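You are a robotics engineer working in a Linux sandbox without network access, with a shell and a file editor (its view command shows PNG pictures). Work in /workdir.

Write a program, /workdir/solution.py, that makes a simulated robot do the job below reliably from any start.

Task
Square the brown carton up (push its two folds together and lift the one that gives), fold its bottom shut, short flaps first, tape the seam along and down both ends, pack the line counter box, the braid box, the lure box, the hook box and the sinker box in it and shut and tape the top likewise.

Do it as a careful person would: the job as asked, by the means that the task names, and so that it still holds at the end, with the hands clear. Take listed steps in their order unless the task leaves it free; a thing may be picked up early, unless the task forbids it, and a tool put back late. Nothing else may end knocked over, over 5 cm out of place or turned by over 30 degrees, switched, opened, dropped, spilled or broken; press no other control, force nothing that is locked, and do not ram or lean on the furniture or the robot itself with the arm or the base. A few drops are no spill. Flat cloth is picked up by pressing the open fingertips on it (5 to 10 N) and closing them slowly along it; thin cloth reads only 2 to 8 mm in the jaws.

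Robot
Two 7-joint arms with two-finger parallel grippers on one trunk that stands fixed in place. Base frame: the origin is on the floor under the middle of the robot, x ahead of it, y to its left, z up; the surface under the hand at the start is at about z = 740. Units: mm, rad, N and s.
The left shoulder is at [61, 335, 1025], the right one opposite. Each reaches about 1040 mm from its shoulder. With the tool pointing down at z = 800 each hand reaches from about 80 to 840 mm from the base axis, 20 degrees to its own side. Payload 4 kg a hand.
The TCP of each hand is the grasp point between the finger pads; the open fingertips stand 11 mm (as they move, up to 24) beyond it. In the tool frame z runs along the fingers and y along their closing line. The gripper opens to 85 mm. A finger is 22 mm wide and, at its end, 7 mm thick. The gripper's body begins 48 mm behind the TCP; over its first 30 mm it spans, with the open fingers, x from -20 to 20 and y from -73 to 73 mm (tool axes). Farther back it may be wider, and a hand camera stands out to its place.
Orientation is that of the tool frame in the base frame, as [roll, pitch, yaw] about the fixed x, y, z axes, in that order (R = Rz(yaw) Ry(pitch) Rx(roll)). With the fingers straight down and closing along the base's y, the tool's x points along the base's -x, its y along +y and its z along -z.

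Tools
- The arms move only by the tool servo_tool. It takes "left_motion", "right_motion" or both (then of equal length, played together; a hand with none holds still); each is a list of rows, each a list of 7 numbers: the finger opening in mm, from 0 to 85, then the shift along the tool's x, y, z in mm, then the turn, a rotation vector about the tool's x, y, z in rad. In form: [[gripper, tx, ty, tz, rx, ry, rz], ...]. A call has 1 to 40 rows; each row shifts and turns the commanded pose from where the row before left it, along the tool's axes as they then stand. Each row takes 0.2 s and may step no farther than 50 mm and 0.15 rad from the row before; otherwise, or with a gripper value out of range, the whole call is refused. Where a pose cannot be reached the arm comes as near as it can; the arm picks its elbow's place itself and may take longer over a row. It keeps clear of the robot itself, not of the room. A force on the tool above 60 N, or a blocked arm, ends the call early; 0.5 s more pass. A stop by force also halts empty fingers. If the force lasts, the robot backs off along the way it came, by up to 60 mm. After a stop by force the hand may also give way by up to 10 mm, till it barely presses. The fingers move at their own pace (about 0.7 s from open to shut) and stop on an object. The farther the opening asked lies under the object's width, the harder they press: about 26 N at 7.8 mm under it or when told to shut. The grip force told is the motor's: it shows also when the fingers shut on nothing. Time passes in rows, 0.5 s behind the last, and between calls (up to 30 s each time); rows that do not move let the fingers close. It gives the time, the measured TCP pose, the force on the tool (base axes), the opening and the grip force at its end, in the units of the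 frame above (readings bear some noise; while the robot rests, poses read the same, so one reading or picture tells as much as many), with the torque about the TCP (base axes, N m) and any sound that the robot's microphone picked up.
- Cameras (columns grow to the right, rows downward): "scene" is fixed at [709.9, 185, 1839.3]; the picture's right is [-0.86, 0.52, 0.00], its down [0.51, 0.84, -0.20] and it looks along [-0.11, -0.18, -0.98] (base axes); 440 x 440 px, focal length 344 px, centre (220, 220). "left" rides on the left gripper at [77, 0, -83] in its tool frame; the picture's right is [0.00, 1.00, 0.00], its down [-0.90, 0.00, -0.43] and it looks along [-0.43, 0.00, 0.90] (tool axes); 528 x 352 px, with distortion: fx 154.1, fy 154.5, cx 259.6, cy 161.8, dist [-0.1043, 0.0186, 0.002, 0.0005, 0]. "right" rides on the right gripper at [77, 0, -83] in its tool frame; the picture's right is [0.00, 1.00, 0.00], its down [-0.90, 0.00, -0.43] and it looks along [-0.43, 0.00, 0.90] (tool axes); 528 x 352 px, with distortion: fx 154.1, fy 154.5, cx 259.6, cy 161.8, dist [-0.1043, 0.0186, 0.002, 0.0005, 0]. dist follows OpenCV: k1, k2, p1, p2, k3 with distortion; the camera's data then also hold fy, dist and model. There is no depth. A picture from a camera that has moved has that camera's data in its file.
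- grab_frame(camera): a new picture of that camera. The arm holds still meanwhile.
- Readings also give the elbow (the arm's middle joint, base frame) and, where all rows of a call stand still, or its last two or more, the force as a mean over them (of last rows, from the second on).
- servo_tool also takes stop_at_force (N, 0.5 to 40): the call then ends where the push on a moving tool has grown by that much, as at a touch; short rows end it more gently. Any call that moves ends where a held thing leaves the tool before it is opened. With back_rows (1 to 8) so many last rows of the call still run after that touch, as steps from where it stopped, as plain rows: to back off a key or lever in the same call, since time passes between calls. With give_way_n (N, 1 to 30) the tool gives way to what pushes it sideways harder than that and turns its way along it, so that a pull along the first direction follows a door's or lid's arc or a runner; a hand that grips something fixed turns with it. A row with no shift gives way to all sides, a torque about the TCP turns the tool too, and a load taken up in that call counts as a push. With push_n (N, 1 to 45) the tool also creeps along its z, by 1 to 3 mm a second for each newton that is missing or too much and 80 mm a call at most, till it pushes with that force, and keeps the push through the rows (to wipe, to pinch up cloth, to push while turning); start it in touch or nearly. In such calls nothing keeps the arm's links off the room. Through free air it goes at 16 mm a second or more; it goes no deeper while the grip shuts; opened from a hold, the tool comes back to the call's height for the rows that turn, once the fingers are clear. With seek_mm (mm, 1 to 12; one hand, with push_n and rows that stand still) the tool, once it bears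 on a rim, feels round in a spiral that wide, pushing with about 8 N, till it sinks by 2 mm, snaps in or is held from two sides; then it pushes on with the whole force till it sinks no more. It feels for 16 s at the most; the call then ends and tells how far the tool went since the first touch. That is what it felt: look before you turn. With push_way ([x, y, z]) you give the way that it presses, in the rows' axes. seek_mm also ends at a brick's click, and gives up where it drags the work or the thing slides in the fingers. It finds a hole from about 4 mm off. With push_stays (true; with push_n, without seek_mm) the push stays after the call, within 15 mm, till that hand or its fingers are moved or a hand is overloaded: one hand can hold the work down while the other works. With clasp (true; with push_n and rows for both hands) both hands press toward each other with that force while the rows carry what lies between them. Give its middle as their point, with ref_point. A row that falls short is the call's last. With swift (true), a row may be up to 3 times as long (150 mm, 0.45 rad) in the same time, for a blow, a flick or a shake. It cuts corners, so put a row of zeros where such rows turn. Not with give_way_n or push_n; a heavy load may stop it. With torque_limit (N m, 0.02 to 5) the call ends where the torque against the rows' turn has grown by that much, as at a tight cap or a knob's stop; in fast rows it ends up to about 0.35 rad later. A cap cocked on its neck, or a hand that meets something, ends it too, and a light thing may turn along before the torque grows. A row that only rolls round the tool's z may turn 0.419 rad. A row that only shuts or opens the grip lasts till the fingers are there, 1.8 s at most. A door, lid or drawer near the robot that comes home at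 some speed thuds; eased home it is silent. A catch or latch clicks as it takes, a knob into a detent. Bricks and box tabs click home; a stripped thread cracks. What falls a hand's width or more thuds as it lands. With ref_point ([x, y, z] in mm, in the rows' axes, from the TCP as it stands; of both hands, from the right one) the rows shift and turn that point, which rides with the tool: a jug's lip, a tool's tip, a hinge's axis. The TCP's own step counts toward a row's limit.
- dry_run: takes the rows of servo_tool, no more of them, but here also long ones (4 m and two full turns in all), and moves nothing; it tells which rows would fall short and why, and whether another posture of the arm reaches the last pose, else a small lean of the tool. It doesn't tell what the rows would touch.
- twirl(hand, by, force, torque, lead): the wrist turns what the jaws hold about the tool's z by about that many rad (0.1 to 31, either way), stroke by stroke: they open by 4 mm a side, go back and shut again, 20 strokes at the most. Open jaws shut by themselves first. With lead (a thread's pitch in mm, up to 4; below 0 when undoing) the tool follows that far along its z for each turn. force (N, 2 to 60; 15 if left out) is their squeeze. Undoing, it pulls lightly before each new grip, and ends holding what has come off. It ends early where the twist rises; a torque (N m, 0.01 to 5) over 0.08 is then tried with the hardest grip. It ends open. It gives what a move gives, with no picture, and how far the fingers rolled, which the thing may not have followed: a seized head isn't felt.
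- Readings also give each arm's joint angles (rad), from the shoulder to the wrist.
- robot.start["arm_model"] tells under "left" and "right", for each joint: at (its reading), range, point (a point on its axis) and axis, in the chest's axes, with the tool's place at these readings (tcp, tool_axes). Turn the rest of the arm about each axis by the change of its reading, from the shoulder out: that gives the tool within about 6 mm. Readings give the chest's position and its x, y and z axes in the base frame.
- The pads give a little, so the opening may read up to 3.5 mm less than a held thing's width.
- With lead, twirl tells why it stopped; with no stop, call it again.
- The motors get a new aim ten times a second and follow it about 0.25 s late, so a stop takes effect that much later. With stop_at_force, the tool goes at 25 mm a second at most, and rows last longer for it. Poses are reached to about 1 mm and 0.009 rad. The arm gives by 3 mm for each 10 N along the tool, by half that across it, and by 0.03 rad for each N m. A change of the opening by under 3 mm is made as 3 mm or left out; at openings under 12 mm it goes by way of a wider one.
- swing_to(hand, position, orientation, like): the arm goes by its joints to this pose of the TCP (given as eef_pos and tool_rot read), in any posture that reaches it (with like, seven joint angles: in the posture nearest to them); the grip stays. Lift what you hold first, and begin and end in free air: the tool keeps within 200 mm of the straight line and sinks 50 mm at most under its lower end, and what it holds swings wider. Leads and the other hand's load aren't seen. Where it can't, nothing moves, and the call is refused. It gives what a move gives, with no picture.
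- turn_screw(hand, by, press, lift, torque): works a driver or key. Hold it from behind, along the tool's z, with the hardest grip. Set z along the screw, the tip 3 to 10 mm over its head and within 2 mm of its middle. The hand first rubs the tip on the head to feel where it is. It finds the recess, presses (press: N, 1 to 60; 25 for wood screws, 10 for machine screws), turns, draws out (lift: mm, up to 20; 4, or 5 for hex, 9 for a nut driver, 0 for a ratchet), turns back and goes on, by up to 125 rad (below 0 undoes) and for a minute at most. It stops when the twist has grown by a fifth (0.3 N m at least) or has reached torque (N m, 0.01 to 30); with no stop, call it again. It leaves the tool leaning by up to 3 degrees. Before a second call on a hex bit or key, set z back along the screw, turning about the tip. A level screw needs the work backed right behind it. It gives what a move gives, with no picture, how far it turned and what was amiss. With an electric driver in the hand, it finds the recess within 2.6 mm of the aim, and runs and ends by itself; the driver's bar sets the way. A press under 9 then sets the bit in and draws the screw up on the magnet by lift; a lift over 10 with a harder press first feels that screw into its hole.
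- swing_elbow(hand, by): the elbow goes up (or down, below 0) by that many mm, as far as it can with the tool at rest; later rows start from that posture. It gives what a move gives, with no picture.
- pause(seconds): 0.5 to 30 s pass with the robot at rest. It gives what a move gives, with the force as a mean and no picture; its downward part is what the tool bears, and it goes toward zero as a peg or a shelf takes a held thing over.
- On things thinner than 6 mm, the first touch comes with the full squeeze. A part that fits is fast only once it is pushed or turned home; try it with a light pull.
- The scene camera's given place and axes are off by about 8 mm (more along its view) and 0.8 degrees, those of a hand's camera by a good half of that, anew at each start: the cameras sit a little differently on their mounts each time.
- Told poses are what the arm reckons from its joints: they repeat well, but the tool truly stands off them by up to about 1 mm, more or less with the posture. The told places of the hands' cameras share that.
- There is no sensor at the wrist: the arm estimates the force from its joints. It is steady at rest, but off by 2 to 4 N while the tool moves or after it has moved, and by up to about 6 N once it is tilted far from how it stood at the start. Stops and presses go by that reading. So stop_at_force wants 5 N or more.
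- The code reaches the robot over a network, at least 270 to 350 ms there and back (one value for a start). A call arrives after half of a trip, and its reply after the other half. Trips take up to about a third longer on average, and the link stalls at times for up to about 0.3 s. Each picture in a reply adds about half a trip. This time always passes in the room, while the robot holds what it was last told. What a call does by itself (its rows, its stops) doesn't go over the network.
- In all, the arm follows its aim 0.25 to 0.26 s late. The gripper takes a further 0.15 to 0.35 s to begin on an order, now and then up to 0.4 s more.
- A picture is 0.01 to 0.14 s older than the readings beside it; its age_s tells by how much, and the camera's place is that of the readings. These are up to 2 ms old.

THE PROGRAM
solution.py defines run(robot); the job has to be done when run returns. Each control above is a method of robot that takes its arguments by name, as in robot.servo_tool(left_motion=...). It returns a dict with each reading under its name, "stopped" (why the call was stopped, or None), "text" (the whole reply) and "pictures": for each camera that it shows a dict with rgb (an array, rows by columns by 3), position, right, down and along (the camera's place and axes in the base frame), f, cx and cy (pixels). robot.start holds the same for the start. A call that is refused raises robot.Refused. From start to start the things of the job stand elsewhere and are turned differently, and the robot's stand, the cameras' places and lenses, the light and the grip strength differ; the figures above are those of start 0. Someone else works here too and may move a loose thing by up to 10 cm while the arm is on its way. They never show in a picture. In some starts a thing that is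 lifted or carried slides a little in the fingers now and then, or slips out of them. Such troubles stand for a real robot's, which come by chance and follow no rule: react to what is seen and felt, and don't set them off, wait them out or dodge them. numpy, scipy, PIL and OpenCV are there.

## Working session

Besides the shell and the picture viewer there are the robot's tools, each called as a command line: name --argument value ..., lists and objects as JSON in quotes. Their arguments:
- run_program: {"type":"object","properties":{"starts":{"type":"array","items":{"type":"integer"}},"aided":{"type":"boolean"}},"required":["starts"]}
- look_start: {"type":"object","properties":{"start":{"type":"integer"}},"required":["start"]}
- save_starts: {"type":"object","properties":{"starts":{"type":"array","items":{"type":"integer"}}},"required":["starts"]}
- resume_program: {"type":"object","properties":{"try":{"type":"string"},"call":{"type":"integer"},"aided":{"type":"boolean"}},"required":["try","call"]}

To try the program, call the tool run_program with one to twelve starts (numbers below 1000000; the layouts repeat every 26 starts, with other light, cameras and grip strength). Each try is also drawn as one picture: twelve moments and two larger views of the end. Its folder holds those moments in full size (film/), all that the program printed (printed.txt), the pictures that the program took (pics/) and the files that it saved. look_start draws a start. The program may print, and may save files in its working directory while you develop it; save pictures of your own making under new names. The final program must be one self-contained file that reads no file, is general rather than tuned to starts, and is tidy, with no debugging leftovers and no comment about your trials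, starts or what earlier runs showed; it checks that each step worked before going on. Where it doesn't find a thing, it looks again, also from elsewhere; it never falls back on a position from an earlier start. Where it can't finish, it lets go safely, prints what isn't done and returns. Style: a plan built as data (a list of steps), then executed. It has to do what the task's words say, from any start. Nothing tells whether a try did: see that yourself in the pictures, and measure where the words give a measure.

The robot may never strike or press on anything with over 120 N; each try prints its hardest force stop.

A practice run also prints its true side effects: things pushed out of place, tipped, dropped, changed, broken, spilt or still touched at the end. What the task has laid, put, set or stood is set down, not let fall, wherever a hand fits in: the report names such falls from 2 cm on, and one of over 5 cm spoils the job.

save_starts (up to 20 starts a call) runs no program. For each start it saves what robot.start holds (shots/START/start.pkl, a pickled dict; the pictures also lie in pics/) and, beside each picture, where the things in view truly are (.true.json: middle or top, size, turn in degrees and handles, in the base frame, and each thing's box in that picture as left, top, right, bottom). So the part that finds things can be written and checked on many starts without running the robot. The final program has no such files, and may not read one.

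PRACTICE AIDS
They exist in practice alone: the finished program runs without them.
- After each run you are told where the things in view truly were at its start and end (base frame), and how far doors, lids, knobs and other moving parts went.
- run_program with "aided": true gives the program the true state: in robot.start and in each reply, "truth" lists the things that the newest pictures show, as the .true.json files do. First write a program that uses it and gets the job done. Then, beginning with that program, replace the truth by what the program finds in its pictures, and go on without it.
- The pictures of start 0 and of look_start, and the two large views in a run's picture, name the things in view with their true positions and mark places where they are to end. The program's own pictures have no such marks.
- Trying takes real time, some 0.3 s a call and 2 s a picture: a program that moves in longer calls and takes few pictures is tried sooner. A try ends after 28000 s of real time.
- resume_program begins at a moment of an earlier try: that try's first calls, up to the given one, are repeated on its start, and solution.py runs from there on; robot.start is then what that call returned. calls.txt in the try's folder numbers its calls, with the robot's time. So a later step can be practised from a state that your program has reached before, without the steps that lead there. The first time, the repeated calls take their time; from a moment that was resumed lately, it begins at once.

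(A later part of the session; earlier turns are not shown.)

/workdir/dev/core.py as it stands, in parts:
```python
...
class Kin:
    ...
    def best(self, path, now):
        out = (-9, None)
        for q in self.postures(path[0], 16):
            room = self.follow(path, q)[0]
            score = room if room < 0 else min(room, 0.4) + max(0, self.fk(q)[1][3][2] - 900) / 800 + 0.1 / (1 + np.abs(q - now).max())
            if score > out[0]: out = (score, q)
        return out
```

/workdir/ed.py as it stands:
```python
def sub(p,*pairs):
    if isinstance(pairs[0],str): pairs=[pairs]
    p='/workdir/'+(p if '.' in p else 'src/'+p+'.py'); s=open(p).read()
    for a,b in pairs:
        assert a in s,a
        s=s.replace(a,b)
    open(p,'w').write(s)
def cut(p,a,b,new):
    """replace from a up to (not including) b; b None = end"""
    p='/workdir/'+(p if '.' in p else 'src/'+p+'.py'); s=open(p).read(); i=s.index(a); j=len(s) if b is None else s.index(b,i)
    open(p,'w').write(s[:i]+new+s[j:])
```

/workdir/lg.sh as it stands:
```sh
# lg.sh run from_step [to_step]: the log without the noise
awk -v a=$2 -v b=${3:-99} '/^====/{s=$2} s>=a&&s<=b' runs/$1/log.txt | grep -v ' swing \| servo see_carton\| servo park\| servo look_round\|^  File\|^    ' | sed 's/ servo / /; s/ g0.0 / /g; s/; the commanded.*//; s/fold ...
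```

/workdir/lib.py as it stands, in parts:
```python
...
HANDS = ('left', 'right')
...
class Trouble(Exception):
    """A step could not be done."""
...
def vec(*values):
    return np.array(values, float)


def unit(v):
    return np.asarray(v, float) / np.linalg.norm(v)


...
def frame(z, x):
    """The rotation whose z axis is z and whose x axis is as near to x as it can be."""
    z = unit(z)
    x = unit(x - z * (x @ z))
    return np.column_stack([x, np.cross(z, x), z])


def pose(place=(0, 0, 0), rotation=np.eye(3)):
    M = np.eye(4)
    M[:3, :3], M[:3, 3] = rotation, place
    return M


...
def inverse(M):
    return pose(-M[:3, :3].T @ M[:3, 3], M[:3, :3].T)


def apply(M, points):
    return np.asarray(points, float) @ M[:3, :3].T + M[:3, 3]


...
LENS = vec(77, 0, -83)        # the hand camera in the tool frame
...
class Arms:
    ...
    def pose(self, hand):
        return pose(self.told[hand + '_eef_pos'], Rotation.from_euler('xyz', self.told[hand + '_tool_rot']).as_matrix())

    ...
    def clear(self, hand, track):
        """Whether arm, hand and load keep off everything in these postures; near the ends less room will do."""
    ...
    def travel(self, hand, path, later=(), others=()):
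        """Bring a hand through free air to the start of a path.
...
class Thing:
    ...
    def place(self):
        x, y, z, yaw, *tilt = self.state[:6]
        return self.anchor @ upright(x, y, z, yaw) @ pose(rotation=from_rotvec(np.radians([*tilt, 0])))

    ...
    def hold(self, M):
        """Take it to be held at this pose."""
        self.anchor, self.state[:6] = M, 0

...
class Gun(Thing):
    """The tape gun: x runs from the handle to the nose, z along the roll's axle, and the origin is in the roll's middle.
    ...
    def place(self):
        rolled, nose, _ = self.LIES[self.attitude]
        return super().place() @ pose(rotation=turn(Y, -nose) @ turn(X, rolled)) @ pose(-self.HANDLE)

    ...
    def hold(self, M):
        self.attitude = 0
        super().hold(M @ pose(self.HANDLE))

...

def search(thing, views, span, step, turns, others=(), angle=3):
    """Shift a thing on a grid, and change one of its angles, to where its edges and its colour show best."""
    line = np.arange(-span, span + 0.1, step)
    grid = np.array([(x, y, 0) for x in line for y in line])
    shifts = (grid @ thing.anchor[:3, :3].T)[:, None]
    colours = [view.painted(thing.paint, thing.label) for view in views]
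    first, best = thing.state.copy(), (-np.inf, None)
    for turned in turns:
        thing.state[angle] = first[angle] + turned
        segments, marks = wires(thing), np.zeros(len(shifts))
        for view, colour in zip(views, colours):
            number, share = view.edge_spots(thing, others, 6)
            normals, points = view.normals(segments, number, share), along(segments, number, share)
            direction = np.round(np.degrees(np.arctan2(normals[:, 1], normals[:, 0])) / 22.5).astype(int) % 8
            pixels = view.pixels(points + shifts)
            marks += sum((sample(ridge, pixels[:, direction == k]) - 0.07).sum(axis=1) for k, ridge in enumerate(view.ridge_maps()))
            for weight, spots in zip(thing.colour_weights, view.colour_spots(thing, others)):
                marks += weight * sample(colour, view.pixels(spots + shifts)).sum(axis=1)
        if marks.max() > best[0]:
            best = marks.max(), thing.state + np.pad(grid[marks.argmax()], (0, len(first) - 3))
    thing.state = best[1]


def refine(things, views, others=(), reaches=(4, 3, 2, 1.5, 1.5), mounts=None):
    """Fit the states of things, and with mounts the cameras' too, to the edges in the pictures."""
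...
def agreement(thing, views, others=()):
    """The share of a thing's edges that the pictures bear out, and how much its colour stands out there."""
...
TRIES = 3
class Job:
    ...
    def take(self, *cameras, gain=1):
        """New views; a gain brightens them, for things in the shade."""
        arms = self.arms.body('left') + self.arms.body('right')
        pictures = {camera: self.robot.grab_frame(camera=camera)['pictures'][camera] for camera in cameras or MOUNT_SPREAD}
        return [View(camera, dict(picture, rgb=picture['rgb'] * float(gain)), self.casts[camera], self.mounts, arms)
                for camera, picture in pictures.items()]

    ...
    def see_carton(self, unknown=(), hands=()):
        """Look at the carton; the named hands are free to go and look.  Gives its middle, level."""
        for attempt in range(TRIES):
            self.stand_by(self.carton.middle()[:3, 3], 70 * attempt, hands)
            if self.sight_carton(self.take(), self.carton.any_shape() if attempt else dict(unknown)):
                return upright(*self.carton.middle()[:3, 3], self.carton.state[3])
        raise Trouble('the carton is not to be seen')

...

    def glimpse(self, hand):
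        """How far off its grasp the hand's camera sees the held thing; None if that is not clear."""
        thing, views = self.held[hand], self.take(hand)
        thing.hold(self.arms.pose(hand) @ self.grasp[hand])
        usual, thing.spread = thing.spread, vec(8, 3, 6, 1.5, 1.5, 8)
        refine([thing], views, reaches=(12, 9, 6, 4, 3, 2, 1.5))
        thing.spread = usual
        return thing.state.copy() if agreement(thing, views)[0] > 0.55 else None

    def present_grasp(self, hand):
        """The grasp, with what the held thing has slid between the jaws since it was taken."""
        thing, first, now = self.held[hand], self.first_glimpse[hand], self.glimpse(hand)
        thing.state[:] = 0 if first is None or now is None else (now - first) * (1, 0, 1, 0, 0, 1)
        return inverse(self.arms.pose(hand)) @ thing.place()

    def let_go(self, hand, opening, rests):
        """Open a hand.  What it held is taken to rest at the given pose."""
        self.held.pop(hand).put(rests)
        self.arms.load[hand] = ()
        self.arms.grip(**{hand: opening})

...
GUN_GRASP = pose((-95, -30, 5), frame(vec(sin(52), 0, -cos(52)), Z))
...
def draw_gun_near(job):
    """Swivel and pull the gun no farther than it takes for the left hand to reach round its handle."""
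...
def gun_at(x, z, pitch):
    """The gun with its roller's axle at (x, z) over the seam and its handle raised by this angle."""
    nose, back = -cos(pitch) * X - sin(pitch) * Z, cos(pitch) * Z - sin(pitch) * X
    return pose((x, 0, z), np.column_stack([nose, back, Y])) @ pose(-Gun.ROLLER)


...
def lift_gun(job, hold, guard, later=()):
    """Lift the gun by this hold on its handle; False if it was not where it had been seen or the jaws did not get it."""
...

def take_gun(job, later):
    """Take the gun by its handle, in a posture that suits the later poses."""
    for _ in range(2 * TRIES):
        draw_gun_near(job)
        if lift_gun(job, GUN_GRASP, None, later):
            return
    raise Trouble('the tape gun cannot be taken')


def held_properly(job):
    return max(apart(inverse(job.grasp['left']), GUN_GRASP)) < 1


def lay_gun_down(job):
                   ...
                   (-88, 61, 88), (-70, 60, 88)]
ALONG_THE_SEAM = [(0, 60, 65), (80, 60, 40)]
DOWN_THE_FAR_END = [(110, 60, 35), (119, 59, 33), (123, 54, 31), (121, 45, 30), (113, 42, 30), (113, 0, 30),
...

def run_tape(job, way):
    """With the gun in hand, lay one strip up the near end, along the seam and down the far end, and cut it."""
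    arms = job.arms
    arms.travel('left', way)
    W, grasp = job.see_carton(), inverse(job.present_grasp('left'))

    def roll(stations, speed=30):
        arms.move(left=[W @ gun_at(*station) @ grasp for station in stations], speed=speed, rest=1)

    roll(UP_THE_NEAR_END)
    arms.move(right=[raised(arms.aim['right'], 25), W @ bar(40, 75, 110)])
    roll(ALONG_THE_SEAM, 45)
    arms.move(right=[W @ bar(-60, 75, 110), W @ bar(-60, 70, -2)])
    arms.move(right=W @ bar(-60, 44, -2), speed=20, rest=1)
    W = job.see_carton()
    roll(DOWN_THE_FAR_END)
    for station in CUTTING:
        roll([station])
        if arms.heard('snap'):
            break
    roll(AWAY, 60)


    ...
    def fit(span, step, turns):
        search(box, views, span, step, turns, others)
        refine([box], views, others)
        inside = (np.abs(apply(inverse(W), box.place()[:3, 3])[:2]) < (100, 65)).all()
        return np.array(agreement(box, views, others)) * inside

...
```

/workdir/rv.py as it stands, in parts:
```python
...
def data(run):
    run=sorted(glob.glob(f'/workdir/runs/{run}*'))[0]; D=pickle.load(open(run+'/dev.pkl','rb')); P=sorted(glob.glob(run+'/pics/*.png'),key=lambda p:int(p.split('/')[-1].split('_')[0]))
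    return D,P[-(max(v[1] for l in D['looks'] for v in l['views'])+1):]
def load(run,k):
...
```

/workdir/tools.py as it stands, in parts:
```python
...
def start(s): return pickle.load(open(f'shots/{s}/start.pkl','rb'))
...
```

```bash
cd /workdir && cat > /tmp/e.py <<'EOF'
from ed import *
sub('40_sight',('''def search(thing, views, span, step, turns, others=(), angle=3):
    """Shift a thing on a grid, and change one of its angles, to where its edges and its colour show best."""
    line = np.arange(-span, span + 0.1, step)
    grid = np.array([(x, y, 0) for x in line for y in line])
''','''def search(thing, views, span, step, turns, others=(), angle=3, across=Y):
    """Shift a thing on a grid, and change one of its angles, to where its edges and its colour show best."""
    line = np.arange(-span, span + 0.1, step)
    grid = np.array([a * X + b * across for a in line for b in line])
'''))
cut('50_job','    def glimpse(self, hand):','    def present_grasp','''    def glimpse(self, hand):
        """How far off its grasp the hand's camera sees the held thing; None if that is not clear."""
        thing, views, fits = self.held[hand], self.take(hand), []
        usual, thing.spread = thing.spread, vec(8, 3, 6, 1.5, 1.5, 8)
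        for slid in (False, True):
            thing.hold(self.arms.pose(hand) @ self.grasp[hand])
            if slid:
                search(thing, views, 36, 3, range(-18, 19, 3), angle=5, across=Z)
            refine([thing], views, reaches=(6, 4, 3, 2, 1.5) if slid else (12, 9, 6, 4, 3, 2, 1.5))
            fits.append((agreement(thing, views)[0] - 0.05 * slid, thing.state.copy()))
        thing.spread = usual
        edges, state = max(fits, key=lambda fit: fit[0])
        return state if edges > 0.5 else None

''')
EOF
python /tmp/e.py; cat src/*.py > lib.py
cat > t_held.py <<'EOF'
from rv import *
import os,time,re
from multiprocessing import Pool
def one(a):
    run,k=a; job,V,l=load(run,k); hand=l['hand']; th=job.held[hand]
    # hand pose from the camera pose: take it from the log's anchor
    cam=V[0].told; tool=cam@inverse(pose(LENS,frame(unit(vec(-0.4307,0,0.9025)),Y)))
    c0=CAM0[hand]; tool=cam@inverse(c0)
    job.take=lambda *a,**k:V; job.arms.pose=lambda h:tool
    t0=time.time(); r=job.glimpse(hand)
    if r is not None: th.state[:]=r
    return run,k,th.name,r,np.array(agreement(th,V))*100,time.time()-t0
def cam0(run):
    d=sorted(glob.glob(f'/workdir/runs/{run}*'))[0]; out={}
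    s=tools.start(0)
    for h in HANDS:
        p=s['pictures'][h]; M=pose(s[h+'_eef_pos'],Rotation.from_euler('xyz',s[h+'_tool_rot']).as_matrix())
        out[h]=inverse(M)@pose(p['position'],frame(vec(*p['along']),vec(*p['right'])))
    return out
CAM0=cam0('068')
if __name__=='__main__':
    jobs=[(r,k) for r in sorted(os.listdir('runs')) if r[:3] in sys.argv[2:] and os.path.exists('runs/'+r+'/dev.pkl') for k,l in enumerate(data(r)[0]['looks']) if l['kind']=='held' and (sys.argv[1]=='gun')==('gun' in ''.join(pickle.loads(l['job'])['held'].values()))]
    with Pool(2) as p: R=p.map(one,jobs)
    ok=[r for r in R if r[3] is not None]; A=np.array([r[3] for r in ok]); m=np.median(A,0)
    print(len(R),len(ok),'median',m,'p90',np.percentile(np.abs(A-m),90,0),'marks',np.percentile([r[4] for r in ok],(0,5,50),0),'time',np.mean([r[5] for r in R]))
    for r in R:
        if r[3] is None or np.abs(r[3]-m)[[0,2,5]].max()>4.5: print(*r[:5])
EOF
OMP_NUM_THREADS=1 python t_held.py gun 067 068
```

```text
127 125 median [-1.2  0.1  1.9 -1.8 -0.  -0.4] p90 [3.  1.3 2.2 0.5 0.5 1.2] marks [[58.2  0. ]
 [61.6  2.4]
 [72.3 45.3]] time 0.26828121951245887
067_start525 99 tape gun None [27.7  0. ]
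067_start525 100 tape gun None [18.7  0. ]
068_start550 96 tape gun [  9.9   0.  -18.7  -1.2  -0.5  -0.4] [65.2 18.5]
068_start550 98 tape gun [ 8.8 -2.4 -8.2 -0.4  0.1 15.7] [72.1  0. ]
068_start554 26 tape gun [ 16.9   0.7 -21.1  -1.4   0.4  -2.6] [62.2 31.1]
068_start554 28 tape gun [11.9  0.3 -9.7 -1.4 -0.1 13.3] [69.4 20. ]
```

```bash
cd /workdir && cat > t_moved.py <<'EOF'
import pickle,glob,numpy as np,sys
np.set_printoptions(precision=0,suppress=True)
N=0
for d in sorted(glob.glob('runs/*/dev.pkl')):
    if int(d[5:8])<int(sys.argv[1]): continue
    try: D=pickle.load(open(d,'rb'))
    except Exception as e: continue
    last={}; N+=1
    for k,l in enumerate(D['looks']):
        for n,t in l['truth'].items():
            if not (n.endswith('box') or 'gun' in n): continue
            c=np.array(t['centre'])
            step={'line counter box':9,'braid box':10,'lure box':11,'hook box':12,'sinker box':13}.get(n,99)
            if n in last and np.linalg.norm(c-last[n][0])>15 and l['step']<=step and c[2]<775 and last[n][0][2]<775 and not ('gun' in n and l['step'] in (2,3,7,8,16,17,18)) and not (l['step']==step and l['kind'] in ('inside','carton')):
                print(d[5:-8],n,'look',last[n][1],'->',k,'step',l['step'],l['kind'],last[n][0],c)
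            last[n]=(c,k)
print(N)
EOF
python t_moved.py 30 | head -50
```

```text
051_start111 hook box look 75 -> 76 step 12 thing [ 469. -114.  752.] [511. -29. 752.]
052_start142 lure box look 8 -> 9 step 3 carton [ 453. -133.  754.] [ 516. -196.  754.]
053_start122 braid box look 9 -> 10 step 3 carton [456.  10. 758.] [396.  62. 758.]
053_start123 lure box look 10 -> 11 step 3 carton [ 477. -131.  754.] [ 439. -155.  754.]
053_start127 lure box look 10 -> 11 step 3 carton [482. -59. 754.] [ 513. -112.  754.]
053_start129 sinker box look 10 -> 11 step 3 carton [424.  75. 754.] [440.  65. 770.]
055_start124 red tape gun look 1 -> 3 step -1 thing [960.  89. 769.] [841. 280. 769.]
064_start124 red tape gun look 1 -> 3 step -1 thing [960.  88. 769.] [805. 265. 767.]
065_start124 red tape gun look 1 -> 3 step -1 thing [960.  90. 769.] [802. 268. 767.]
066_start124 red tape gun look 1 -> 3 step -1 thing [960.  90. 769.] [795. 271. 767.]
068_start554 lure box look 26 -> 27 step 7 carton [409.  95. 754.] [351.  80. 754.]
79
```

```bash
cd /workdir
OMP_NUM_THREADS=1 python t_held.py box 067 068; grep "SEE inside\|^====" runs/068_start541/log.txt | sed -n 10,30p; grep -n "present_grasp\|first_glimpse" src/*.py
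```

```text
194 194 median [-0.7  0.5 -1.   0.  -0.2 -0.3] p90 [2.8 1.9 3.3 0.8 1.1 3.1] marks [[53.2  7.7]
 [56.9 16.5]
 [66.  61.3]] time 0.21801083849877426
067_start117 79 sinker box [-2.9  0.6  3.  -1.   0.1 -9. ] [65.1 31.7]
067_start129 80 sinker box [  1.4   2.1  -0.9   0.6  -0.3 -14.1] [73.7 57.6]
067_start520 61 lure box [-2.5  0.1 -6.5 -0.2 -0.2 -0.5] [71.4 21. ]
067_start522 64 lure box [-1.4  1.7 -6.3  0.  -0.2 -2.4] [69.2 55.1]
067_start522 72 hook box [ 4.7 -0.6 -0.5 -0.8  0.5 -1.6] [72.3 52.3]
067_start531 77 sinker box [-0.9 -0.4 -1.1  0.2  0.1 -5.3] [70.5 60.4]
067_start536 61 lure box [-3.9 -1.6 -1.1  0.1  0.2  9. ] [73.3 60.3]
067_start536 77 sinker box [-2.5  1.8  1.8  0.4 -0.3 -4.9] [66.3 57.2]
067_start536 83 sinker box [-2.6  1.7  1.2  0.3 -0.4 -5. ] [69.3 65.4]
067_start536 85 sinker box [-2.9  1.9  1.  -0.3 -0.1 -4.9] [65.  52.4]
067_start541 63 lure box [-3.6  1.  -5.8  0.2 -0.4 -1.8] [69.3 62.1]
067_start544 64 lure box [-0.4  0.6 -6.5 -0.5 -0.3 -0.3] [69.3 43.6]
067_start544 66 lure box [-0.7  0.8 -7.8 -0.6 -0.2 -0.4] [67.2 37.3]
068_start541 81 sinker box [ 0.   1.7 -4.5  0.4 -0.1 -6.1] [82.1 41.5]
068_start541 83 sinker box [-3.5  1.9  0.4  0.6 -0.1 -4.9] [65.2 51. ]
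068_start547 84 sinker box [-2.5  1.1  1.4  0.4 -0.2 -9.2] [65.  73.5]
068_start547 86 sinker box [-3.2  1.1  2.2  0.  -0.1 -7.8] [68.  58.8]
068_start549 61 lure box [-2.8  0.5 -6.3 -0.1 -0.4 -0. ] [74.1 42.5]
068_start549 63 lure box [-1.2  0.5 -4.7 -0.1 -0.2  6.3] [64.5 27.3]
068_start550 81 sinker box [ 0.3 -1.2  3.9 -0.3  0.3  3. ] [65.2 48.8]
068_start553 61 lure box [-4.2 -0.7 -1.5 -0.   0.2  9.5] [70.4 75.6]
068_start555 64 lure box [-2.  -0.7 -5.6 -0.1 -0.4  0.1] [69.6 64.9]
068_start558 79 sinker box [-1.2  1.   1.7  0.  -0.2 -5.5] [68.2 52.3]
068_start558 81 sinker box [-1.7  1.   2.3  0.1 -0.1 -5.3] [62.6 53.6]
==== 9 pack the line counter box
  SEE inside #43 line counter box True 74 72 at -48 -22 -24 -0 err [-1.4  1.6  1.1 -0.1  0. ]
  SEE inside #46 line counter box True 76 68 at -48 -49 -24 0 err [ 0.2 -0.   1.1  0.7  0. ]
==== 10 pack the braid box
  SEE inside #54 braid box True 65 49 at 46 -20 -26 4 err [ 0.3  0.2  0.5  0.8  0. ]
  SEE inside #57 braid box True 64 32 at 45 -50 -26 0 err [ 0.1 -0.2  0.4  0.7  0. ]
==== 11 pack the lure box
  SEE inside #65 lure box True 74 58 at -37 20 -30 0 err [ 0.2 -1.1  0.9  0.4  4. ]
==== 12 pack the hook box
  SEE inside #77 hook box True 78 64 at 55 12 -32 -0 err [-0.8 -1.7  1.1 -0.5  0. ]
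==== 13 pack the sinker box
  SEE inside #85 sinker box True 72 77 at -4 17 -3 1 err [ 1.1 -1.1  2.3 -0.2  4. ]
==== 14 fold the short flaps of the top
==== 15 fold the long flaps of the top
==== 16 tape the top
==== 17 push the tape gun back to its place
==== 18 take the hands away
src/50_job.py:24:        self.grasp, self.first_glimpse = {}, {}      # a grasp is a held thing's pose in the tool frame
src/50_job.py:155:            self.first_glimpse[hand] = self.glimpse(hand)
src/50_job.py:171:    def present_grasp(self, hand):
src/50_job.py:173:        thing, first, now = self.held[hand], self.first_glimpse[hand], self.glimpse(hand)
src/70_shut.py:262:    rest = job.gun_rest @ inverse(job.present_grasp('left'))
src/70_shut.py:398:    W, grasp = job.see_carton(), inverse(job.present_grasp('left'))
src/80_pack.py:135:        slid = apply(inverse(job.grasp[hand]), job.present_grasp(hand)[:3, 3])
```

View /workdir/runs/068_start541/film.png

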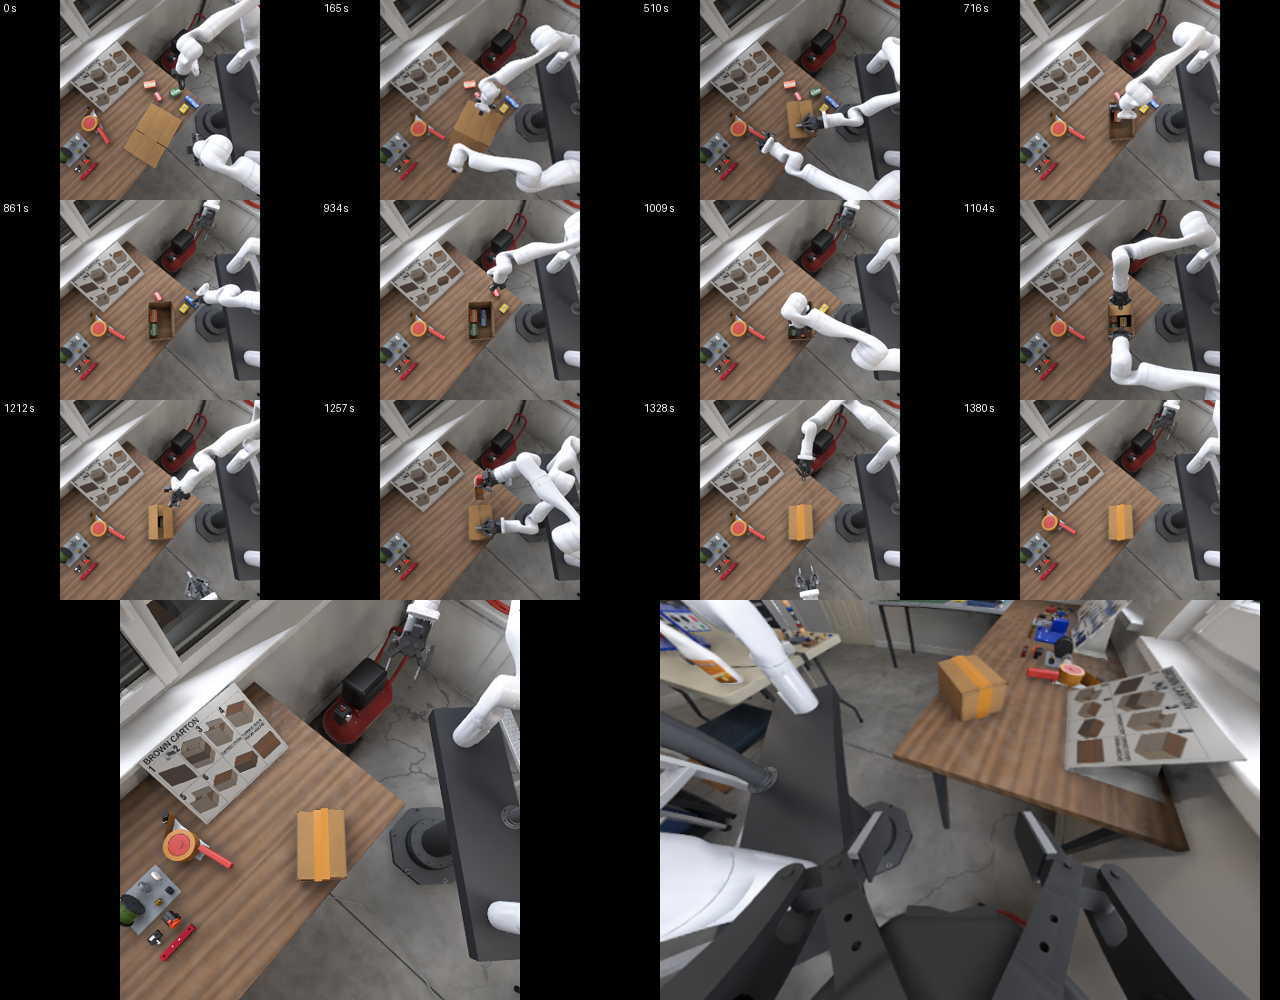

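```bash
cd /workdir && W=190 bash lg.sh 068_start541 16 16 | head -40; W=190 bash lg.sh 068_start558 16 16 | sed -n 10,30p; python - <<'EOF'
import pickle
for r in ('068_start541','068_start558'):
    D=pickle.load(open(f'runs/{r}/dev.pkl','rb'))
    for k,l in enumerate(D['looks']):
        if l['step']>=16: print(k,l['kind'],{n[:-9]:round(t['now'],1) for n,t in l['truth'].items() if 'top flap' in n})
EOF
```

```text
==== 16 tape the top
  SEE carton #93  3s a0.62  647 72 88 | 92 88 53 87 50 err [ 0.1 -0.5 -0.1] | 0 -1 -0 -2 -0 tilt 0 
527 1224s hold_flaps R 654 112 932 F -4 0 -1  
528 1228s hold_flaps R 656 112 860 F -4 -1 8  
  SEE carton #94  2s a0.63  648 73 88 | 91 92 86 90 90 err [ 0.9 -1.  -0.5] | -1 2 0 0 0 tilt 0 
533 1236s approach L 896 161 844 F 2 2 2 g60.9  
  SEE tape gun #95  0s a72 62 [943.9 131.8 -32.7] err [ 5.8 -0.1  0.  -0.7  0. ]
536 1239s lift_gun L 932 137 810 F 2 3 2 g60.9  
537 1242s lift_gun L 969 112 777 F 3 3 2 g60.9  
538 1245s lift_gun L 969 112 776 F 4 2 1 g22.1  
  SEE held #96 tape gun [-5.7  0.8 -0.2 -1.4  0.   0.2] 72 60 None
540 1251s lift_gun L 885 168 926 F 3 1 -3 g22.1  
542 1256s run_tape L 636 -115 1028 F 3 3 -3 g22.1  
  SEE carton #97  0s a0.58  647 73 88 | 92 92 86 92 90 err [ 0.4  0.5 -0.4] | -1 2 1 2 -0 tilt 0 
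  SEE held #98 tape gun [-2.5 -1.   0.5 -1.4 -0.8  0.4] 64 6 None
547 1268s run_tape L 638 -20 1061 F 2 2 -1 g22.1   heard: rip, rip
548 1270s run_tape R 518 117 884 F -4 1 -0  
549 1278s run_tape L 649 289 1009 F 2 1 6 g22.1   heard: rip, rip, rip, rip, rip
550 1281s run_tape R 626 13 879 F -5 1 -1  
551 1283s run_tape R 626 13 865 F -11 -3 16  
  SEE carton #99  0s a0.49  647 72 88 | 93 92 86 93 90 err [-1.9 -0.7 -0.2] | 1 3 0 4 4 tilt 0 
555 1293s run_tape L 652 326 946 F 2 6 -3 g22.1   heard: rip, rip, rip, snap, rip
556 1295s run_tape L 652 307 962 F 3 6 -3 g22.1   heard: snap
557 1298s run_tape L 651 330 1018 F 2 2 -2 g22.1  
559 1304s lay_gun_down L 885 167 926 F 2 2 -2 g22.1  
  SEE held #100 tape gun [-5.8 -0.1  0.3 -1.5  0.   0.7] 72 60 None
561 1309s lay_gun_down L 967 114 783 F 3 2 -1 g22.1  
562 1311s lay_gun_down L 971 112 777 F 2 3 -2 g22.1  
563 1314s let_go L 971 112 777 F 3 2 2 g60.9  
564 1316s lay_gun_down L 896 160 843 F 3 2 1 g60.5  
  SEE tape gun #101  0s a72 67 [944.7 129.8 -33.1] err [ 5.7 -0.1  0.  -0.1  0. ]
567 1320s tape_seam R 527 78 939 F -4 1 -1  
569 1323s taped L 632 358 869 F 1 0 2 g60.5  
571 1328s taped R 611 -212 872 F -3 1 1  
  SEE carton #102  0s a0.50  648 74 88 | 92 93 87 93 86 err [ 0.2 -1.1 -0.1] | 0 3 1 3 0 tilt 0 
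533 1243s lift_gun L 938 163 774 F 3 2 3 g22.1  
  SEE held #94 tape gun [-0.1  0.8  0.6 -2.1 -0.3 -0.9] 73 57 None
535 1250s lift_gun L 870 236 924 F 2 1 -4 g22.1  
537 1256s run_tape L 612 -117 1024 F 2 3 -3 g22.1  
  SEE carton #95  0s a0.66  624 71 88 | 93 91 86 91 89 err [-0.6  1.2 -0.2] | 0 1 0 1 -1 tilt 0 
  SEE held #96 tape gun [ 1.4  1.   1.3 -1.5 -0.2 -0.1] 64 22 None
542 1268s run_tape L 616 -22 1059 F 2 2 4 g22.1   heard: rip, snap, rip, rip, rip
543 1270s run_tape R 494 116 883 F 1 0 -2  
544 1278s run_tape L 624 286 1008 F 3 3 4 g22.1   heard: rip, rip, rip, rip, rip
545 1281s run_tape R 603 12 878 F 1 1 -1  
546 1283s run_tape R 603 12 860 F -4 -1 11  
  SEE carton #97  0s a0.49  623 73 88 | 93 89 88 91 89 err [-1.5  0.9  0.3] | 0 -1 -2 1 -1 tilt 0 
550 1293s run_tape L 625 327 946 F 4 8 -5 g22.1   heard: rip, rip, rip, snap, rip
551 1295s run_tape L 625 308 961 F 0 10 -4 g22.1   heard: snap
552 1297s run_tape L 625 331 1017 F 4 2 -4 g22.1  
554 1303s lay_gun_down L 866 239 925 F 2 3 -5 g22.1  
  SEE held #98 tape gun [ 0.  -0.3  1.9 -1.8 -0.1 -0.6] 76 55 None
556 1308s lay_gun_down L 934 169 782 F 1 4 -5 g22.1  
557 1309s lay_gun_down L 936 166 774 F 2 4 -2 g22.1  
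558 1312s let_go L 936 167 773 F 2 4 0 g60.1  
559 1314s lay_gun_down L 875 229 840 F 2 4 -1 g60.1  
93 carton {'back': 53.1, 'right': 88.7, 'front': 50.8, 'left': 88.6}
94 carton {'left': 90.0, 'front': 90.3, 'back': 85.1, 'right': 90.0}
95 thing {'left': 90.0, 'front': 90.3, 'back': 85.1, 'right': 90.0}
96 held {'left': 90.0, 'front': 90.3, 'back': 85.1, 'right': 90.0}
97 carton {'left': 90.0, 'front': 90.3, 'back': 85.1, 'right': 90.0}
98 held {'left': 90.0, 'front': 90.3, 'back': 85.1, 'right': 90.0}
99 carton {'right': 89.6, 'back': 86.0, 'front': 86.3, 'left': 89.6}
100 held {'right': 89.6, 'back': 86.2, 'front': 86.3, 'left': 89.6}
101 thing {'right': 89.6, 'back': 86.3, 'front': 86.4, 'left': 89.6}
102 carton {'left': 89.6, 'right': 89.6, 'back': 86.3, 'front': 86.4}
103 take {'left': 89.6, 'right': 89.6, 'back': 86.3, 'front': 86.4}
104 thing {'front': 86.4, 'left': 89.6, 'right': 89.6, 'back': 86.3}
105 thing {'right': 89.6, 'front': 86.4, 'left': 89.6, 'back': 86.3}
91 carton {'back': 53.1, 'right': 88.8, 'front': 52.6, 'left': 88.7}
92 carton {'left': 90.0, 'front': 90.3, 'back': 85.5, 'right': 90.0}
93 thing {'left': 90.0, 'front': 90.3, 'back': 85.5, 'right': 90.0}
94 held {'left': 90.0, 'front': 90.3, 'back': 85.5, 'right': 90.0}
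95 carton {'left': 90.0, 'front': 90.3, 'back': 85.5, 'right': 90.0}
96 held {'left': 90.0, 'front': 90.3, 'back': 85.5, 'right': 90.0}
97 carton {'right': 90.0, 'back': 90.2, 'front': 90.3, 'left': 90.0}
98 held {'right': 90.0, 'back': 90.2, 'front': 90.3}
99 thing {'right': 90.0, 'back': 90.1, 'front': 90.3}
100 carton {'right': 90.0, 'back': 90.1, 'front': 90.3, 'left': 90.0}
101 take {'left': 90.0, 'right': 90.0, 'back': 90.1, 'front': 90.3}
```

```bash
cd /workdir && cat > t_grasp.py <<'EOF'
from t_held import *
for r in sorted(os.listdir('runs')):
    if r[:3] not in sys.argv[1:]: continue
    D,P=data(r); out=[]
    for k,l in enumerate(D['looks']):
        if l['kind']!='held' or 'red tape gun' not in l['truth']: continue
        d=pickle.loads(l['job'])
        if 'tape gun' not in d['held'].values(): continue
        pic=json.load(open(P[l['views'][0][1]][:-4]+'.json')); cam=pose(pic['position'],frame(vec(*pic['along']),vec(*pic['right']))); tool=cam@inverse(CAM0[l['hand']])
        G=tool@d['grasp'][l['hand']]; t=l['truth']['red tape gun']
        out.append('%s'%np.round(apply(inverse(G),t['handles'][0])-Gun.HANDLE).astype(int)+'%s'%np.round(apply(inverse(G),t['centre'])+(35,14,0)).astype(int))
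    print(r[9:],*[o.replace('  ',' ').replace('[ ','[') for o in out])
EOF
python t_grasp.py 068; python - <<'EOF'
import pickle,glob
for r in sorted(glob.glob('runs/06[78]*')):
    D=pickle.load(open(f'{r}/dev.pkl','rb')); o=[]
    for st,w in ((7,'bottom'),(16,'top')):
        t={n:round(v['now']) for l in D['looks'] if l['step']==st for n,v in l['truth'].items() if n in ('back %s flap'%w,'front %s flap'%w)}
        o.append(list(t.values()))
    print(r[5:],o,end='; ')
EOF
```

```text
541 [-5 -1 1][-1 0 1] [-6 0 1][-2 2 1] [-5 -1 1][-1 0 1] [-6 -1 -1][-3 1 -2] [-7 1 -2][-3 1 -3] [-6 0 -1][-2 1 -2]
547 [-5 1 1][-2 2 1] [-5 -2 0][-1 0 -1] [-6 0 0][-2 2 0] [-6 1 0][-3 2 0] [-6 -1 -1][-2 0 0] [-6 1 0][-2 2 0]
549 [-5 -1 1][-2 0 1] [-7 0 1][-3 1 1] [-6 -1 0][-2 0 -2] [-6 -1 0][-3 0 0] [-5 -1 1][-2 0 1] [-5 -1 1][-2 0 2] [-5 -1 1][-1 0 1] [-6 0 1][-2 2 1] [-4 -1 1][-1 0 1]
550 [-3 -1 0][0 0 0] [-4 0 1][-1 2 0] [-3 -1 1][1 1 1] [-3 -1 4][1 -1 4] [4  1 -16][7  2 -17] [6 -1 -5][5  1 -33] [-4 -1 0][-1 0 0] [-5 0 0][-1 1 0] [-4 -1 -1][0 0 0]
552 [-1 1 1][2 3 2] [-3 0 -1][1 1 -1] [-2 1 1][2 2 2] [-3 0 0][0 2 1] [-5 -1 -2][-1 1 -2] [-3 0 0][0 2 0]
553 [-6 0 0][-2 1 1] [-5 0 1][-1 1 2] [-4 -1 1][-1 0 1] [-3 0 2][1 1 2] [-2 0 3][2 2 4] [-2 -1 2][2 0 3]
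554 [-2 -1 0][2 0 1] [7  1 -13][11  2 -13] [8 -1 -5][8  1 -29]
555 [-3 0 0][0 1 1] [-5 0 -1][-1 1 -1] [-3 0 0][0 1 1] [-3 0 -1][1 1 -1] [-5 0 -1][-1 1 -1] [-3 0 0][0 1 0]
556 [-5 -2 1][-2 0 1] [-5 0 1][-3 1 1] [-6 -1 0][-2 0 1] [-6 -1 2][-2 1 2] [-5 0 2][-2 1 2] [-4 -1 2][-1 0 4]
558 [-5 0 -1][-2 2 0] [-5 -1 -2][-1 0 -1] [-5 1 -1][-2 2 1] [-4 0 0][0 2 1] [-3 -1 0][1 0 0] [-3 1 0][0 2 1]
067_start117 [[90, 90], [89, 90]]; 067_start129 [[90, 90], [90, 90]]; 067_start520 [[90, 90], [90, 90]]; 067_start522 [[90, 90], [90, 90]]; 067_start523 [[90, 90], [90, 90]]; 067_start525 [[90, 90], [89, 89]]; 067_start531 [[90, 90], [90, 90]]; 067_start536 [[90, 90], [90, 90]]; 067_start541 [[90, 90], []]; 067_start544 [[90, 90], [90, 90]]; 068_start541 [[90, 90], [86, 86]]; 068_start547 [[90, 90], [90, 90]]; 068_start549 [[90, 90], [90, 90]]; 068_start550 [[90, 90], [90, 90]]; 068_start552 [[90, 90], [90, 90]]; 068_start553 [[90, 90], [90, 90]]; 068_start554 [[53, 53], []]; 068_start555 [[90, 90], [90, 90]]; 068_start556 [[90, 90], [90, 90]]; 068_start558 [[90, 90], [90, 90]]; 
```

```bash
cd /workdir && cat > /tmp/e.py <<'EOF'
from ed import *
cut('50_job','    def present_grasp(self, hand):','    def let_go','''    def slide(self, hand):
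        """How far the held thing has slid and turned between the jaws since it was taken; None if that is not clear."""
        first, now = self.first_glimpse[hand], self.glimpse(hand)
        return None if first is None or now is None else (now - first) * (1, 0, 1, 0, 0, 1)

    def present_grasp(self, hand):
        thing, slide = self.held[hand], self.slide(hand)
        thing.state[:] = 0 if slide is None else slide
        return inverse(self.arms.pose(hand)) @ thing.place()

''')
cut('70_shut','def take_gun(job, later):','def held_properly','''def take_gun(job, way):
    """Take the gun by its handle and bring it to the start of a way.  If it slides in the fingers, it is taken anew."""
    for attempt in range(2 * TRIES):
        draw_gun_near(job)
        if lift_gun(job, GUN_GRASP, None, way):
            job.arms.travel('left', way)
            slide = job.slide('left')
            if np.abs(slide).max() < 8 if slide is not None else attempt > 0:
                return
            lay_gun_down(job)
    raise Trouble('the tape gun cannot be taken')


''')
sub('70_shut',('''def run_tape(job, way):
    """With the gun in hand, lay one strip up the near end, along the seam and down the far end, and cut it."""
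    arms = job.arms
    arms.travel('left', way)
    W, grasp = job.see_carton(), inverse(job.present_grasp('left'))
''','''def run_tape(job):
    """With the gun in hand, lay one strip up the near end, along the seam and down the far end, and cut it."""
    arms, W = job.arms, job.see_carton()
'''),("@ gun_at(*station) @ grasp for","@ gun_at(*station) @ GUN_GRASP for"),("run_tape(job, way)","run_tape(job)"),
("ALONG_THE_SEAM = [(0, 60, 65), (80, 60, 40)]","ALONG_THE_SEAM = [(0, 58, 65), (80, 58, 40)]"))
EOF
python /tmp/e.py; python - <<'EOF'
import re,glob,numpy as np
np.set_printoptions(precision=1,suppress=True)
A=[]
for f in sorted(glob.glob('runs/0[56]*/log.txt')):
    L=open(f).read().split('\n'); prev=None
    for i,l in enumerate(L):
        m=re.search(r'SEE held #\d+ tape gun \[([^]]*)\]',l)
        if m:
            v=np.array(m.group(1).split(),float)
            if 'lift_gun' in L[i-1] or 'take_gun' in L[i-1]: prev=v
            elif prev is not None and 'SEE carton' in L[i-1]: A.append(v-prev)
A=np.array(A); print(len(A),np.median(A,0),np.percentile(np.abs(A),(90,100),0))
EOF
```

```text
86 [ 2.2  0.2 -0.3  0.1  0.   0.2] [[3.6 2.1 2.2 0.6 0.6 0.9]
 [4.6 2.9 6.4 1.3 0.9 3.1]]
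```

```bash
cd /workdir && python - <<'EOF'
from ed import *
sub('70_shut',"[(0, 58, 65), (80, 58, 40)]","[(0, 59, 65), (80, 59, 40)]")
EOF
Q=1 W=230 bash lg.sh 068_start552 8 8 | head -30; grep -n "swing\| dry " runs/068_start552/log.txt | awk -F: '$1>0' | sed -n '/^.*:2[0-4][0-9] /p' | cut -c1-200 | head -30
```

```text
==== 8 turn the carton over
217 573s bring_both L 566 307 892 F -4 0 -0 g84.8 q[-47 81 6 179 194 -123 258]  
219 576s bring_both R 685 -142 1069 F 2 -1 0 g85.2 q[-26 121 -140 45 35 173 137]  
221 580s bring_both R 627 -160 1198 F 1 -0 -1 g85.2 q[-29 103 -146 40 30 188 122]  
  TROUBLE NoWay('the right arm finds no way to [697. -26. 892.]') ['f', 'turn_over', 'bring_both', 'travel']
224 601s withdraw L 338 570 1068 F -4 -0 -1 g84.8 q[-107 50 25 154 244 -184 -67]  
227 606s withdraw R 631 -180 1215 F 2 2 -0 g85.2 q[-19 103 -143 13 32 206 127]   right hand out of reach, approached as far as the arm can: row 6 (row 6: joint 6 at its end (1 is at the shoul
  SEE carton #32  8s a0.45  632 140 111 | 87 79 40 83 89 err [-0.2 -1.5  0.2] | -0 -11 -50 -7 -1 tilt 0 BAD
240 641s bring_both L 569 307 891 F -4 0 1 g84.8 q[-47 82 5 177 195 -124 257]  
240 swing_to REFUSED it found no way there; nothing moved 873 -221 1322 -55 93 -103 115 135 -48 129
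247 659s bring_both R 696 -27 893 F -1 -1 0 g85.2 q[5 150 -46 13 257 -177 174]  
  SEE carton #33  1s a0.45  630 142 110 | 86 74 39 82 88 err [ 1.9 -0.2 -0.3] | -1 -16 -51 -8 -2 tilt 0 BAD
251 663s turn_over L 583 270 872 F -5 1 1 g84.8 q[-40 86 4 178 188 -118 259] R 677 13 871 F -1 2 0 g85.2 q[4 140 -45 47 256 -153 184]  
252 665s turn_over L 586 262 871 F -9 7 1 g85.2 q[-38 86 3 177 188 -117 258] R 677 22 872 F 3 -3 0 g85.2 q[5 138 -44 50 255 -150 184]  
253 667s turn_over L 586 261 912 F -8 5 -3 g85.2 q[-38 78 4 176 191 -120 249] R 677 21 912 F 4 -3 -3 g85.2 q[4 134 -49 48 259 -153 178]  
254 676s turn_over L 599 266 942 F -3 5 0 g85.2 q[-21 73 25 163 198 -134 -80] R 662 16 941 F 2 -4 -0 g85.2 q[13 111 -8 76 225 -147 -128]  
255 678s turn_over L 598 265 820 F -3 5 1 g85.2 q[-24 96 20 166 188 -122 -55] R 662 16 819 F -1 -2 1 g85.2 q[12 128 -9 80 224 -135 -111]  
256 681s turn_over L 599 266 801 F -4 6 4 g85.2 q[-24 100 21 165 185 -122 -52] R 663 16 802 F -1 -2 6 g85.2 q[12 131 -8 79 224 -134 -109]  
257 683s turn_over L 583 313 870 F -4 1 -1 g84.8 q[-30 87 26 163 198 -135 -61] R 677 -34 870 F -0 -1 -1 g85.2 q[5 122 -8 75 227 -146 -116]  
  SEE carton #34  1s a0.59  631 142 103 | 92 2 -1 -1 4 err [ 1.3 -0.6 -0.1] | -1 2 -2 -1 4 tilt 0 
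137:212 564s swing bring_both L 626 524 871 F -3 0 0 g60.0 q[-116 91 -95 178 62 27 160]  
138:213 567s swing bring_both L 716 533 923 F -4 1 1 g60.0 q[-89 80 -55 178 108 -29 184]  
139:214 571s swing bring_both L 566 307 982 F -4 1 -0 g60.0 q[-45 63 9 174 200 -133 237]  
143:222 592s swing park L 369 514 1019 F -3 -1 0 g84.8 q[-98 48 21 176 239 -163 -63]  
152:237 639s swing bring_both L 569 308 981 F -5 0 0 g84.8 q[-45 65 9 172 201 -134 237]  
154:240 swing_to REFUSED it found no way there; nothing moved 873 -221 1322 -55 93 -103 115 135 -48 129
155:241 645s swing bring_both R 591 -170 1213 F 0 0 -0 g85.2 q[-104 46 -151 156 7 71 85]  
156:242 650s swing bring_both R 762 -134 1468 F 2 1 1 g85.2 q[-53 60 -98 123 131 -51 130]  
157:243 655s swing bring_both R 527 -22 1131 F 1 2 0 g85.2 q[-4 77 -51 89 260 -168 174]  
158:244 657s swing bring_both R 669 -40 981 F -2 -0 1 g85.2 q[-4 125 -51 47 259 -168 174]  
```

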